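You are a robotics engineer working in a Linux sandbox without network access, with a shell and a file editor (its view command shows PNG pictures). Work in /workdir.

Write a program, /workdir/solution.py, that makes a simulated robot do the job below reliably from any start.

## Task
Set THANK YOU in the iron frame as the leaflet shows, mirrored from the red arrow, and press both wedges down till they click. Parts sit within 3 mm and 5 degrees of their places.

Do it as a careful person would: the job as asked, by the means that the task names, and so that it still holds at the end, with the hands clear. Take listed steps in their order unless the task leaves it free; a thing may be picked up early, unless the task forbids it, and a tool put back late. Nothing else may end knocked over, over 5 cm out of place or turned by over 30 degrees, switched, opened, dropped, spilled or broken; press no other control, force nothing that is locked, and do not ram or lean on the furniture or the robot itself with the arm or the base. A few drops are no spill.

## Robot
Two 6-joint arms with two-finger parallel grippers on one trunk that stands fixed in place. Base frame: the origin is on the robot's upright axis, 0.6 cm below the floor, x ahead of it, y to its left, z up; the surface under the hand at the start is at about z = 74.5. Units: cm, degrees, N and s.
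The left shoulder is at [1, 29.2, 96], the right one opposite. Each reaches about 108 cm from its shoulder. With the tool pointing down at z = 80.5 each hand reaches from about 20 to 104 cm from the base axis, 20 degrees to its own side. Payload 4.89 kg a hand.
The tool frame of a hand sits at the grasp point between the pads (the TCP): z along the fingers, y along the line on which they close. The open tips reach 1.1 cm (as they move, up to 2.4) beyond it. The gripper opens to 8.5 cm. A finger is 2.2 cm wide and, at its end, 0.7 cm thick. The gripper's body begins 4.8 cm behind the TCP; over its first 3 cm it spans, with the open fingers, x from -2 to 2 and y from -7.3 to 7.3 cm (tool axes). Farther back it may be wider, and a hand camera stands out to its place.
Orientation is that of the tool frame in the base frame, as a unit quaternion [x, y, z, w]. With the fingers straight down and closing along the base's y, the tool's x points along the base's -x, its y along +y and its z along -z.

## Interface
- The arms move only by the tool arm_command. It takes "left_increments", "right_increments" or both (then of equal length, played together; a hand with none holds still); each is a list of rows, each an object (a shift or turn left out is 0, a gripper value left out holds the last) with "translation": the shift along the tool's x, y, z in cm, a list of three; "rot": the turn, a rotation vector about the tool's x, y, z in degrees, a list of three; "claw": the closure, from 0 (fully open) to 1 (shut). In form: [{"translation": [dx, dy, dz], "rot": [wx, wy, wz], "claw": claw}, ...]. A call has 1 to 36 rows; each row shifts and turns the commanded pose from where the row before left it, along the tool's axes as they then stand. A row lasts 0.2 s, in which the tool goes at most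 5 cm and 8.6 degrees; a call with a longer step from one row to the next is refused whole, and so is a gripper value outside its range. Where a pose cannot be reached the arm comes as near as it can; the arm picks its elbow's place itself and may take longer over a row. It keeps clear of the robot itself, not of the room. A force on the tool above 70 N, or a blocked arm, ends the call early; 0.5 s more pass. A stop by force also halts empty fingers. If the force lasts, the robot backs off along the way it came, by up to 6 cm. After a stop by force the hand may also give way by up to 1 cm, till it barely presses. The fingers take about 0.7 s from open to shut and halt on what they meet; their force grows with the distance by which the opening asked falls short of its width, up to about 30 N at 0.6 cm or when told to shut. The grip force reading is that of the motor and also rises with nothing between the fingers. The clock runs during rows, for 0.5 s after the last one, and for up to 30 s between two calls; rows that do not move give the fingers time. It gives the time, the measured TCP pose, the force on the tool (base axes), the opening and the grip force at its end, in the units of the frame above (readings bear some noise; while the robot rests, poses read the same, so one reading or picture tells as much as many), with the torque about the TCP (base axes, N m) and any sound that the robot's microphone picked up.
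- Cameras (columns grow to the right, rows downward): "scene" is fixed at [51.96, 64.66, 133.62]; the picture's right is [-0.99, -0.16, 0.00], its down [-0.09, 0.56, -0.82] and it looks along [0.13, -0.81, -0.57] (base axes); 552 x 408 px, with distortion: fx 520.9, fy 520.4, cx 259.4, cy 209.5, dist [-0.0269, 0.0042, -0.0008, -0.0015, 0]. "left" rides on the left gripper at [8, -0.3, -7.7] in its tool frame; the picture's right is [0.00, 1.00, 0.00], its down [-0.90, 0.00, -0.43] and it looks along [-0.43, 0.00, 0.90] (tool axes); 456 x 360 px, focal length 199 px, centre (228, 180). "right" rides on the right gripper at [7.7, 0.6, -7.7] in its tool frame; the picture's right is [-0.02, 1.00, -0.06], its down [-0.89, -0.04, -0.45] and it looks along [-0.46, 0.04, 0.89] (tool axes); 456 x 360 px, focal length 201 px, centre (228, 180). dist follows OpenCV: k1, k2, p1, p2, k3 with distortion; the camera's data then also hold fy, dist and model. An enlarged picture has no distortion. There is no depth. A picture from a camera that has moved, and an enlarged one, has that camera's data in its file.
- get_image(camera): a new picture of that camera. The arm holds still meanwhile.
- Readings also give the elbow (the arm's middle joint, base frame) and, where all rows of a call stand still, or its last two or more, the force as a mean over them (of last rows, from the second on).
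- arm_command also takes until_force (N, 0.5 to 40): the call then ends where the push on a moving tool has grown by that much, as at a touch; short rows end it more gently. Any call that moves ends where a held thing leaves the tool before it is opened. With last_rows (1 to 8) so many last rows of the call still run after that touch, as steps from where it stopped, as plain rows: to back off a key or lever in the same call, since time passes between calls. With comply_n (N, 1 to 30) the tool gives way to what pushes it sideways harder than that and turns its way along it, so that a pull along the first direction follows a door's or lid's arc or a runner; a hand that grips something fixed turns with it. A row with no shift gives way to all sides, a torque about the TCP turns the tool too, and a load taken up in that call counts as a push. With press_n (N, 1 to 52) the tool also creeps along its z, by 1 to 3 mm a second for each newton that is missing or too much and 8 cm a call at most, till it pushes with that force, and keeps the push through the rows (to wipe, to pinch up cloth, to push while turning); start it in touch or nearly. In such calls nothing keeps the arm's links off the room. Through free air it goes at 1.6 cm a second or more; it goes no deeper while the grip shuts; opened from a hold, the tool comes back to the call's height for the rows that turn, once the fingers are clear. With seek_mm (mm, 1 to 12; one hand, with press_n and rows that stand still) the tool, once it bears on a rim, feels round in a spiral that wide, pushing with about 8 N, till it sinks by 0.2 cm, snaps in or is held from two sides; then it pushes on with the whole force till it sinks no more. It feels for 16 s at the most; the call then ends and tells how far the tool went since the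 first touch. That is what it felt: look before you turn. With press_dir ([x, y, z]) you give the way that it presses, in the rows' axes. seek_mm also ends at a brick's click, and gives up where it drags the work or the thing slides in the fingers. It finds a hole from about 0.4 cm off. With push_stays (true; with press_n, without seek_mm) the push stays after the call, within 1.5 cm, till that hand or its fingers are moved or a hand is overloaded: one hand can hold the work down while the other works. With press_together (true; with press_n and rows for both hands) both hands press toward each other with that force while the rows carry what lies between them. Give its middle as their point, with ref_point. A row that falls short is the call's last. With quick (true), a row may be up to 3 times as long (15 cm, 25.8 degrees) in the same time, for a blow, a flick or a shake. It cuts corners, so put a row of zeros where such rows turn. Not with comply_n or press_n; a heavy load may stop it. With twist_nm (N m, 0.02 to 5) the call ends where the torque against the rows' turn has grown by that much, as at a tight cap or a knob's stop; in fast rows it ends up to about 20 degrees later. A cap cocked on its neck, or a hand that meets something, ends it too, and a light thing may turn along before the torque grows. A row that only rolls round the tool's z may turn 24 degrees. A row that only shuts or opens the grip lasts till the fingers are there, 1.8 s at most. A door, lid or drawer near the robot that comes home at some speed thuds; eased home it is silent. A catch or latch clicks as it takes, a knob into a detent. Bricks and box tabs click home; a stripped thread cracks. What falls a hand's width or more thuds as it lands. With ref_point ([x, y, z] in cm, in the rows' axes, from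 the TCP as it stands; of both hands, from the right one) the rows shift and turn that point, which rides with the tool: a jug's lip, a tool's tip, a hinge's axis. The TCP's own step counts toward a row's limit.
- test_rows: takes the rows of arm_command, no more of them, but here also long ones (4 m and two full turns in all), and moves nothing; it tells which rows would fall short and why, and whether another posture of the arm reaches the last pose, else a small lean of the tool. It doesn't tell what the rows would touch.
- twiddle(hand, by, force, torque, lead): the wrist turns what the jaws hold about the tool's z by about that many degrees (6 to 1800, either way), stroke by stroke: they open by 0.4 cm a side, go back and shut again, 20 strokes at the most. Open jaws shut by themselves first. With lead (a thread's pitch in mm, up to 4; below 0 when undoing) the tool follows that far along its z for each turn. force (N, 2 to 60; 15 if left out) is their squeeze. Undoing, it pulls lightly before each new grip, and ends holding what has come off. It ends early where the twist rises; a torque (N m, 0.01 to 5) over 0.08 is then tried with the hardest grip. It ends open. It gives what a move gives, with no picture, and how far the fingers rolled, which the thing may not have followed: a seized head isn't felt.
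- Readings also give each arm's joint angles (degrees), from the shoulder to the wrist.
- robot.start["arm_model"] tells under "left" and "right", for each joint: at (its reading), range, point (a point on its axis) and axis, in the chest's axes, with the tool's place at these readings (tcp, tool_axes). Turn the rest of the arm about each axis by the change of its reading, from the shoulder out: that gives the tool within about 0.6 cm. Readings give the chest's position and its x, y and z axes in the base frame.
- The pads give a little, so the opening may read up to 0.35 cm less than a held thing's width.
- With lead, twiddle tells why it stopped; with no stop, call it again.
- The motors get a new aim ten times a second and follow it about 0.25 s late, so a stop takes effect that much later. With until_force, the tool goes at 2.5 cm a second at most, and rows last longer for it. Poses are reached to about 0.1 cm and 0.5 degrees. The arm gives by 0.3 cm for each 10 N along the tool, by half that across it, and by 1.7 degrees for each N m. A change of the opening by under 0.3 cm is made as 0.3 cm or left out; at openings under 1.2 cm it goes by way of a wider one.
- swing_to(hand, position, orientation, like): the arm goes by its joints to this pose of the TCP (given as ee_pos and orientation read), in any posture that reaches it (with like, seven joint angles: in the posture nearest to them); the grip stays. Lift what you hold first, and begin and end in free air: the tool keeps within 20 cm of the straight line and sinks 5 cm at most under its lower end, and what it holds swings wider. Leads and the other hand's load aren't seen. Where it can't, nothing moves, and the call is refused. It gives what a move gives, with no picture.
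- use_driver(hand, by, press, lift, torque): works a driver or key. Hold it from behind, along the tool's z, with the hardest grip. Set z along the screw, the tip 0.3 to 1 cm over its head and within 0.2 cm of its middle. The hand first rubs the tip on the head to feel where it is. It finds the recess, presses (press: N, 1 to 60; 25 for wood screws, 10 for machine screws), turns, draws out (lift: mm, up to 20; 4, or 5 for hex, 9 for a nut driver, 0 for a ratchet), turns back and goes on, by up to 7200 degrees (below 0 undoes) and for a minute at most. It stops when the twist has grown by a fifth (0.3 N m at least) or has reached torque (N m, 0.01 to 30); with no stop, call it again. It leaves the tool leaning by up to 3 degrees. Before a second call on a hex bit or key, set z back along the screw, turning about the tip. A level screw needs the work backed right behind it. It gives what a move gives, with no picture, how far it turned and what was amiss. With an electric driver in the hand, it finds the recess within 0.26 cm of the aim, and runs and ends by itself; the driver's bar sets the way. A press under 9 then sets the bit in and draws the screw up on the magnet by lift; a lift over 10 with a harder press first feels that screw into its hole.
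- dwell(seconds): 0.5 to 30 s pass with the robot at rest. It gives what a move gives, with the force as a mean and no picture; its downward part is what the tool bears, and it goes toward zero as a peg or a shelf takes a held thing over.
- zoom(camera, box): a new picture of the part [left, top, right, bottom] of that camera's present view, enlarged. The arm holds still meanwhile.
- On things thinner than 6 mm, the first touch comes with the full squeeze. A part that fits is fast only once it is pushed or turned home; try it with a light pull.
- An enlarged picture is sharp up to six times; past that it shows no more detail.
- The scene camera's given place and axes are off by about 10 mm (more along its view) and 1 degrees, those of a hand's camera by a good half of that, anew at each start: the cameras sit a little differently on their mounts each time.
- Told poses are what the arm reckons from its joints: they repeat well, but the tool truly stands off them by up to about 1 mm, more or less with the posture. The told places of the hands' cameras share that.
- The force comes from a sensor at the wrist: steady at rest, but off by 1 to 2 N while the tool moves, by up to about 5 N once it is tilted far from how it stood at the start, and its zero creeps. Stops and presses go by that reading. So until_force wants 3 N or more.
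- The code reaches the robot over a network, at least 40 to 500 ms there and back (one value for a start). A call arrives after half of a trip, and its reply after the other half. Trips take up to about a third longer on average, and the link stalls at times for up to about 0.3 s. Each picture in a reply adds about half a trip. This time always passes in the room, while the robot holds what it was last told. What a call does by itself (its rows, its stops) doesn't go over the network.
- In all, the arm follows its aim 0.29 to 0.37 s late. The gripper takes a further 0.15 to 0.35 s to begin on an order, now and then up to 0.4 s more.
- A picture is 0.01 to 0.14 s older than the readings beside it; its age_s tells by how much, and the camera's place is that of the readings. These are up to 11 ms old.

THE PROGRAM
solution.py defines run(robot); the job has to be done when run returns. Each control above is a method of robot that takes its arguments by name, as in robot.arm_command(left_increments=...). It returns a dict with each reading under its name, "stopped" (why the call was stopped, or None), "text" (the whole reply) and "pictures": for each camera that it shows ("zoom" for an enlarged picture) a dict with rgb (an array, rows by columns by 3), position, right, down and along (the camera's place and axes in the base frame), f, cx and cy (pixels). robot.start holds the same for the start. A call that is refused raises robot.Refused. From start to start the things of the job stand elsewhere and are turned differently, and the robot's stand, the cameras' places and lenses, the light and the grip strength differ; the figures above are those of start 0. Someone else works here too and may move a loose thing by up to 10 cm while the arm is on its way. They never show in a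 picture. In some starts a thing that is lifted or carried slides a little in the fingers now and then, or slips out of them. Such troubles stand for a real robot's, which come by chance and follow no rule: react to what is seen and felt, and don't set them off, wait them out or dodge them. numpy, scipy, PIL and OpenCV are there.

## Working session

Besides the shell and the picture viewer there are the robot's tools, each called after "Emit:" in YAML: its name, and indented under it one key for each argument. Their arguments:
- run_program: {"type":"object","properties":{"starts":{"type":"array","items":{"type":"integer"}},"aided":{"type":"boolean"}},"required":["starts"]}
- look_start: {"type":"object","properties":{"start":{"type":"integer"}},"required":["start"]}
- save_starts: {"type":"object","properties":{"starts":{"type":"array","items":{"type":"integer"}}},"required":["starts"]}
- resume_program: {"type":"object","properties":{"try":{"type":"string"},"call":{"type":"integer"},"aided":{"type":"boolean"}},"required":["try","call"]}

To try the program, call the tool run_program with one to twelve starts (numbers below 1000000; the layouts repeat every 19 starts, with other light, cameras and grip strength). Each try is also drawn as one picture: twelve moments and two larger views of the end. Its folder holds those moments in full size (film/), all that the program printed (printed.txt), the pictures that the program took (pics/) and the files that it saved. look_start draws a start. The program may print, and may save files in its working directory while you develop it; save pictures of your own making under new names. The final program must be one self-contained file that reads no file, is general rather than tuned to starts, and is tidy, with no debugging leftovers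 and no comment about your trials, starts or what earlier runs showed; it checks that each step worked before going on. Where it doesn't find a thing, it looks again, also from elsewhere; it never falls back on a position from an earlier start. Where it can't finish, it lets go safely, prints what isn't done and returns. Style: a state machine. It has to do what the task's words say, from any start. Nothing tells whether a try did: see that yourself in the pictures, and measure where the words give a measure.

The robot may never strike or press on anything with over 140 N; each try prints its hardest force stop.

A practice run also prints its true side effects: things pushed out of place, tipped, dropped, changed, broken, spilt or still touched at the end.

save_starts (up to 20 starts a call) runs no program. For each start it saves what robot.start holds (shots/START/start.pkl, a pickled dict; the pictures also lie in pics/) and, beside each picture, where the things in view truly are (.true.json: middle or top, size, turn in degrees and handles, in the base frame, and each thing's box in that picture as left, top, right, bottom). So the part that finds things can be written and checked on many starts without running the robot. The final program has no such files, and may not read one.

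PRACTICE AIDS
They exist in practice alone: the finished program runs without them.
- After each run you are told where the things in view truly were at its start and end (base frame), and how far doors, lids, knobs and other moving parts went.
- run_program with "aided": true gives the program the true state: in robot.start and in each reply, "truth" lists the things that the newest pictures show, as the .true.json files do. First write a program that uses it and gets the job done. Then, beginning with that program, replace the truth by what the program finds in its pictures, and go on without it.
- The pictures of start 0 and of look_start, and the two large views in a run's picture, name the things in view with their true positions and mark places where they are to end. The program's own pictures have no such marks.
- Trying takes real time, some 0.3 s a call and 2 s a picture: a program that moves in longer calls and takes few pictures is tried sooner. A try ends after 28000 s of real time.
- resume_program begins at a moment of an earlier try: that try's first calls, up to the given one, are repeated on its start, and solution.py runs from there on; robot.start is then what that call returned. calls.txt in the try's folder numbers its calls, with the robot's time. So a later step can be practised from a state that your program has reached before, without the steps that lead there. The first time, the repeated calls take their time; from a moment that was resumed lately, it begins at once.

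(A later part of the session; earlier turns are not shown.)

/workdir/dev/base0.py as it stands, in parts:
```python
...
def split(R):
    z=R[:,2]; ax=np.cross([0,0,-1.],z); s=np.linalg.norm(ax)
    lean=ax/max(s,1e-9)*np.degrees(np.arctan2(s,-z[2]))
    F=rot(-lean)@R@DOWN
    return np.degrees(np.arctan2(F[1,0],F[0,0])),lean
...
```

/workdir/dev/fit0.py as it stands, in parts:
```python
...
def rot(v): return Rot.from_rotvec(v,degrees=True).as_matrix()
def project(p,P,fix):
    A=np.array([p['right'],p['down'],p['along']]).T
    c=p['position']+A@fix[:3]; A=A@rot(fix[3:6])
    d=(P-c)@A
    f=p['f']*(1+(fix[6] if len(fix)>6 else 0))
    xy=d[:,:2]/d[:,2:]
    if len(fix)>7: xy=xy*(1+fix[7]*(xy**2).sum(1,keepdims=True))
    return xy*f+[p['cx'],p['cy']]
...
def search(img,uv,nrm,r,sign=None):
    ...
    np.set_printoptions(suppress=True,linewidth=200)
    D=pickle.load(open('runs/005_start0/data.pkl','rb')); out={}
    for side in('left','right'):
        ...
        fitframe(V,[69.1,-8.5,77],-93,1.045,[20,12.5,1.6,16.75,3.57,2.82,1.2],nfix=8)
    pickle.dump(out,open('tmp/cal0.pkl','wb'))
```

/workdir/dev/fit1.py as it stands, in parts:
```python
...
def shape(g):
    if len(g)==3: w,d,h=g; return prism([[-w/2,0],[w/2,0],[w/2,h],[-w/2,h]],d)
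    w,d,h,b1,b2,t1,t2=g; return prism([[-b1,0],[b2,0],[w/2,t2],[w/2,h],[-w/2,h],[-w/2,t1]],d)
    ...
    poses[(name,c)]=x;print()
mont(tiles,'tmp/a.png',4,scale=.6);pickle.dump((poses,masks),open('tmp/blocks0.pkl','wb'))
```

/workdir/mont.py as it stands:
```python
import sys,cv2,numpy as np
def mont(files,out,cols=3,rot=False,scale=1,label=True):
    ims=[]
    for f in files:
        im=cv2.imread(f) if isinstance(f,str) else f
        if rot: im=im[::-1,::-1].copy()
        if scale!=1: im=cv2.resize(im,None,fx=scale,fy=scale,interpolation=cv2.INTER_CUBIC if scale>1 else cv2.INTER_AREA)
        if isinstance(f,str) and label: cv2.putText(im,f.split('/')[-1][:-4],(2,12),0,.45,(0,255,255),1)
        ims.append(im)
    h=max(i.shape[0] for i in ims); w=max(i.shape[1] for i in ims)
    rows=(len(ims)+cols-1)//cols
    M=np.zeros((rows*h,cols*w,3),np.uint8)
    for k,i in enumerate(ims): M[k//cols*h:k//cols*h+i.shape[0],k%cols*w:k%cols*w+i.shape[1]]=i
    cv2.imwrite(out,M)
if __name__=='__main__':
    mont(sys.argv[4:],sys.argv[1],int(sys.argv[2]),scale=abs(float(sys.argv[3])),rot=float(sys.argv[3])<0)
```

View /workdir/tmp/a.png

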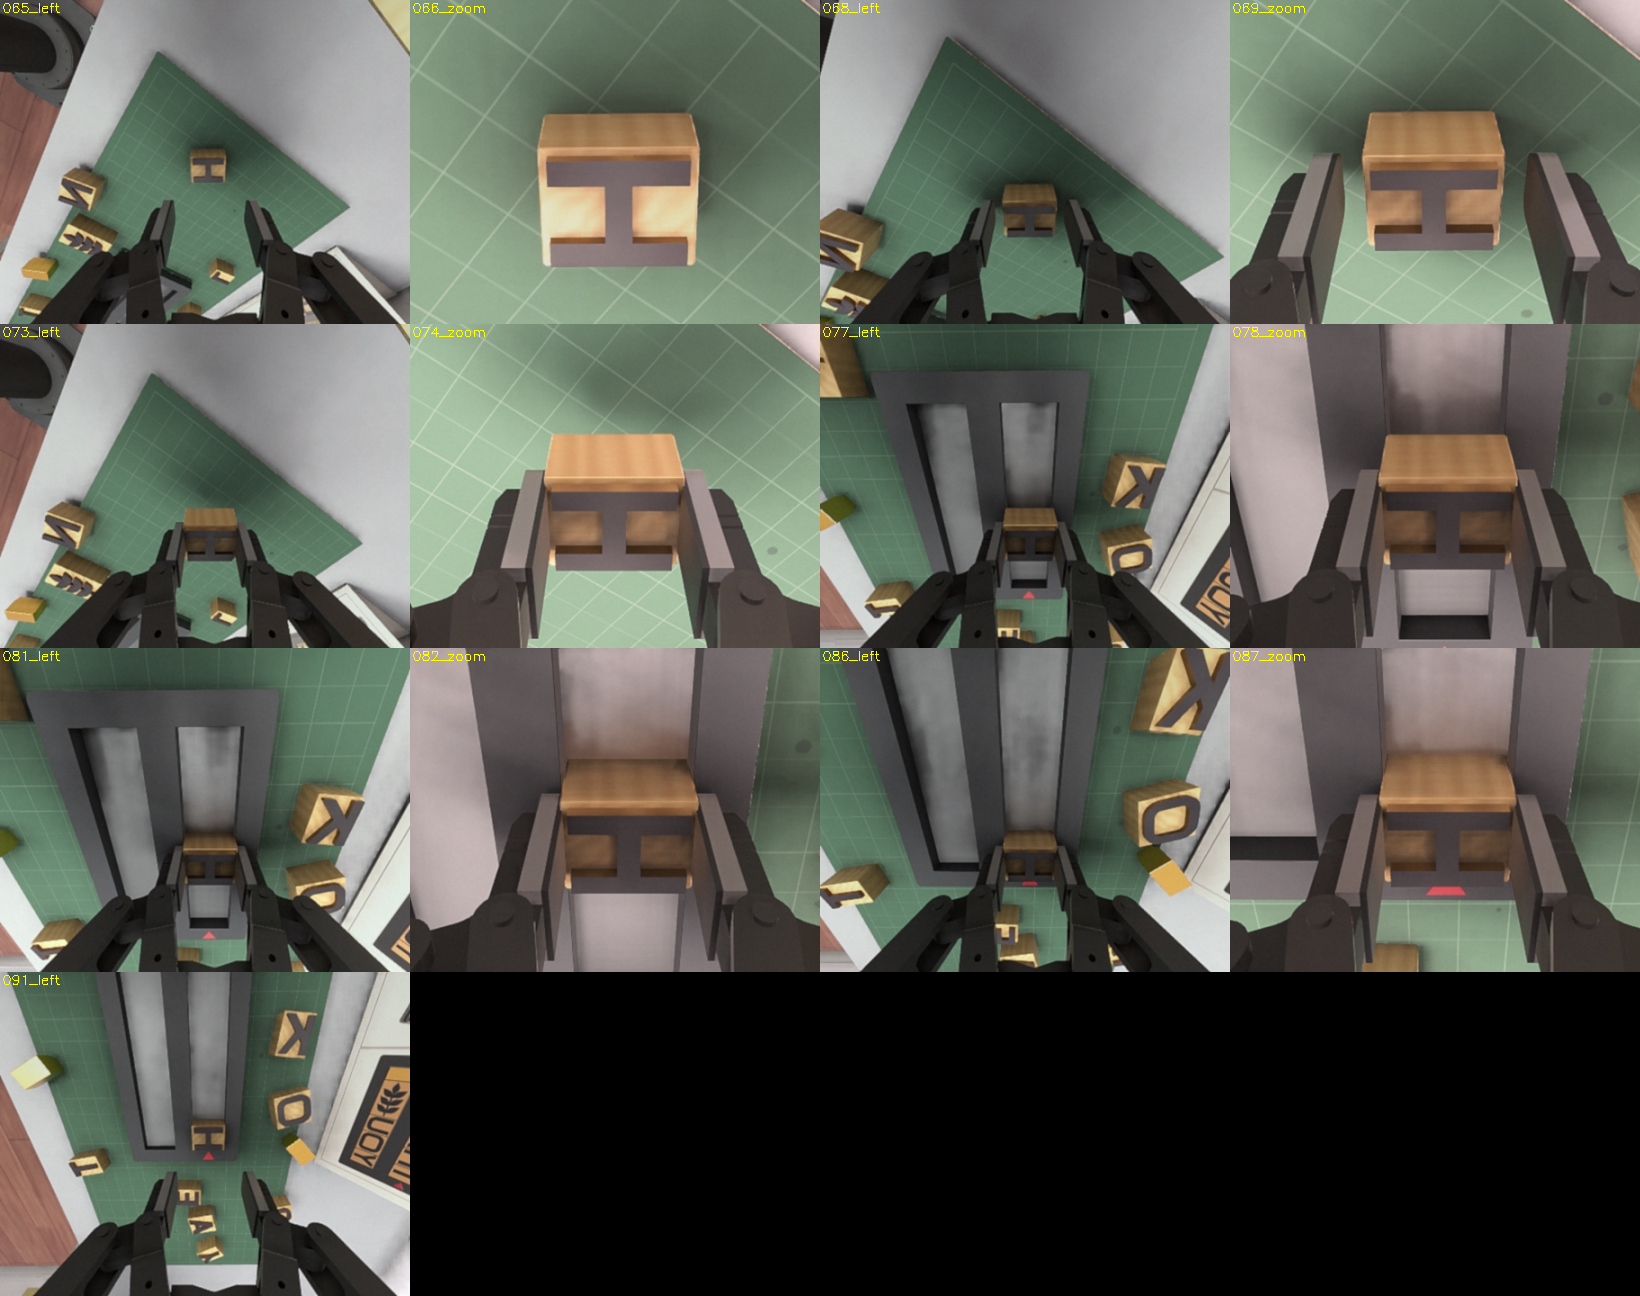

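```bash
cd /workdir; cat > dev/fit2.py <<'E'
from fit0 import *
np.set_printoptions(suppress=True,linewidth=200)
D=pickle.load(open('runs/005_start0/data.pkl','rb')); cal=pickle.load(open('tmp/cal0.pkl','rb'))
poses,masks=pickle.load(open('tmp/blocks0.pkl','rb'))
S=20.897/19.5
G={'h':"-124,148 -124,-148 -73,-148 -73,-26 72,-26 72,-148 124,-148 124,148 72,148 72,27 -73,27 -73,148",
'n':"144,148 82,148 -91,-68 -91,148 -144,148 -144,-148 -82,-148 91,68 91,-148 144,-148",
't':"-94,148 -94,96 -27,96 -27,-148 26,-148 26,96 94,96 94,148",
'a':"0,64 40,-42 -38,-42|-29,148 -134,-148 -78,-148 -58,-94 60,-94 80,-148 135,-148 29,148",
'k':"116,148 63,148 63,32 -46,148 -116,148 -10,28 -116,-148 -54,-148 30,-14 63,-50 63,-148 116,-148",
'y':"-104,148 -104,136 -27,-14 -27,-148 26,-148 26,-14 104,136 104,148 50,148 0,54 -51,148",
'u':"-120,148 -120,-54 -112,-90 -92,-120 -62,-141 -27,-148 27,-148 62,-141 92,-120 112,-90 120,-54 120,148 67,148 67,-54 55,-83 27,-95 -27,-95 -55,-83 -67,-54 -67,148",
'o':"-155,54 -155,-54 -147,-90 -127,-120 -97,-141 -62,-148 62,-148 97,-141 127,-120 147,-90 155,-54 155,54 147,90 127,120 97,141 62,148 -62,148 -97,141 -127,120 -147,90|102,-54 90,-83 62,-95 -62,-95 -90,-83 -102,-54 -102,54 -90,83 -62,95 62,95 90,83 102,54",
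'e':"-100,148 -100,95 48,95 48,26 -82,26 -82,-26 48,-26 48,-96 -100,-96 -100,-148 101,-148 101,148"}
h=[(-250,0),(-210,24),(-172,36),(-138,32),(-98,9)]
for k in range(3): h+=[(x+120*k,y) for x,y in[(-88,9),(-115,33),(-131,62),(-144,129),(-92,112),(-54,88),(-39,62),(-30,9)]]
h+=[(254,8)]; h=h+[(x,-y) for x,y in h[:0:-1]]; G['sprig']=' '.join(f'{x},{y}' for x,y in h)
for (name,c),x0 in poses.items():
    k=name.replace('letter ','').replace(' block','')
    if k not in G: continue
    V=[d for d in D if d['tag']!='frame' and d['tag']['name']==name]; fix=cal[V[0]['side']][6:12]
    for v in V: v['im']=cv2.GaussianBlur(v['zoom']['rgb'].astype(np.float32),(0,0),.8)
    rings=[np.array([[float(a) for a in p.split(',')] for p in r.split()])/100 for r in G[k].split('|')]
    nxt=np.concatenate([np.roll(np.arange(len(r)),-1)+sum(len(q) for q in rings[:i]) for i,r in enumerate(rings)])
    v0=np.concatenate(rings); R0=rot([0,0,x0[3]]); x=np.r_[x0[:2]+(R0@[-.08,0,0])[:2]*(k=='o'),77.85,x0[3],v0.ravel()]
    def world(x):
        v=x[4:].reshape(-1,2); s=np.linspace(.2,.8,10)[None,:,None]
        P=(v[:,None]*(1-s)+v[nxt][:,None]*s).reshape(-1,2); T=np.repeat(v[nxt]-v,10,0); R=rot([0,0,x[3]])[:,:2]
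        return P*S@R.T+x[:3],T@R.T
    for r in[5,3,2]:
        P,T=world(x);M=[]
        for v in V:
            p=v['zoom'];uv=project(p,P,fix);tt=project(p,P+.01*T,fix)-uv;tt/=np.linalg.norm(tt,axis=1,keepdims=True);n=np.c_[-tt[:,1],tt[:,0]]
            off,b=search(v['im'],uv,n,r);ok=(b>10)&(uv>4).all(1)&(uv<np.array(v['im'].shape[1::-1])-5).all(1)
            M.append((ok,(uv+n*off[:,None])[ok],n[ok]))
        def res(x):
            P=world(x)[0];return np.concatenate([((project(v['zoom'],P[ok],fix)-q)*n).sum(1) for v,(ok,q,n) in zip(V,M)]+[(x[4:]-v0.ravel())*(200 if r==5 else 25)])
        x=least_squares(res,x,loss='soft_l1',f_scale=.5,max_nfev=12).x
    print(k,(R0.T@(x[:3]-x0[:3]))[:2].round(3),x[2].round(2),(x[3]-x0[3]).round(1),np.median(abs(res(x))).round(2),' '.join(f'{a:.0f},{b:.0f}' for a,b in x[4:].reshape(-1,2)*100))
E
OMP_NUM_THREADS=1 python3 dev/fit2.py; cat > dev/fing.py <<'E'
from fit0 import *
import json
cal=pickle.load(open('tmp/cal0.pkl','rb'));fix=cal['left'][6:12]
def load(n):
    p={k:np.array(v) for k,v in json.load(open(f'runs/006_start0/pics/{n}.json')).items()};return p,cv2.imread(f'runs/006_start0/pics/{n}.png')
p0,_=load('000_left');ims=[]
for n,g,t in(('074_zoom',3.64,2.29),('073_left',3.64,2.29)):
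    p,im=load(n);q=dict(p0);q.update(f=p['f'],cx=p['cx'],cy=p['cy']);im=cv2.resize(((im/255.)**.6*255).astype(np.uint8),None,fx=2,fy=2)
    for z,w,o in[(t,1.1,.7),(t-1,.75,1.3),(t-2,.75,1.45),(t-3.75,1.1,.7),(t-4.5,1.4,2.2),(-4.8,2,3.5)]:
        for s in(-1,1):
            P=np.array([[w,s*g/2,z],[w,s*(g/2+o),z],[-w,s*(g/2+o),z],[-w,s*g/2,z]])@np.diag([-1,1,-1])+[55.46,8.24,108.92]
            cv2.polylines(im,[(project(q,P,fix)*2).round().astype(int)],True,(0,255,255),1)
    ims.append(im[260:])
mont(ims,'tmp/a.png',2)
E
python3 dev/fing.py
```

```text
h [-0.008  0.01 ] 77.84 -0.3 0.58 -128,149 -126,-146 -68,-155 -68,-29 68,-29 69,-151 127,-150 126,150 67,150 68,29 -70,28 -68,149
n [0.    0.003] 77.88 0.1 0.47 146,150 80,150 -88,-66 -89,150 -147,150 -146,-150 -81,-150 88,66 89,-149 147,-150
sprig [0.018 0.001] 77.88 0.0 0.39 -258,0 -208,31 -171,43 -135,33 -99,11 -88,11 -115,27 -136,61 -150,135 -90,116 -53,94 -36,62 -29,11 31,12 4,27 -17,62 -31,135 31,116 66,95 84,62 90,11 152,11 123,28 102,62 87,135 151,116 185,96 202,61 210,11 257,11 256,-11 210,-12 203,-61 186,-94 152,-115 87,-135 102,-62 124,-27 154,-12 90,-11 83,-62 67,-93 33,-114 -31,-134 -17,-61 5,-26 33,-12 -29,-10 -37,-63 -52,-91 -85,-114 -151,-134 -137,-62 -116,-28 -85,-10 -102,-11 -135,-34 -176,-42 -210,-29
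t [ 0.003 -0.032] 77.85 0.2 0.25 -97,152 -97,94 -30,95 -29,-147 29,-147 29,95 97,94 97,153
a [ 0.005 -0.   ] 77.87 0.3 0.36 -1,64 37,-38 -32,-38 -30,150 -138,-149 -74,-149 -54,-96 58,-96 76,-149 138,-149 31,151
k [-0.034 -0.003] 77.88 0.6 0.3 122,149 61,149 62,36 -42,150 -119,149 -10,29 -119,-150 -52,-151 31,-15 61,-49 62,-151 119,-151
y [ 0.002 -0.004] 77.86 0.2 0.24 -107,151 -107,134 -30,-18 -31,-150 28,-150 29,-16 109,136 106,150 50,150 -0,54 -50,151
o [-0.06  -0.003] 77.9 -0.3 0.42 -156,54 -157,-54 -150,-91 -129,-123 -99,-142 -61,-149 60,-149 99,-142 127,-124 152,-89 157,-55 156,54 150,92 129,123 98,143 62,151 -62,150 -98,142 -129,121 -148,90 100,-53 88,-82 65,-91 -65,-91 -89,-82 -99,-55 -97,55 -90,80 -65,92 65,93 89,79 100,53
u [0.002 0.002] 77.88 0.4 0.44 -122,150 -123,-54 -115,-91 -93,-123 -63,-143 -27,-150 26,-150 62,-143 93,-122 114,-91 122,-54 122,149 64,150 63,-53 54,-78 32,-91 -29,-90 -52,-80 -64,-58 -63,150
e [-0.027  0.002] 77.88 -0.0 0.56 -102,150 -102,89 49,89 49,29 -82,29 -82,-29 49,-29 49,-92 -102,-92 -103,-149 107,-150 107,150
```

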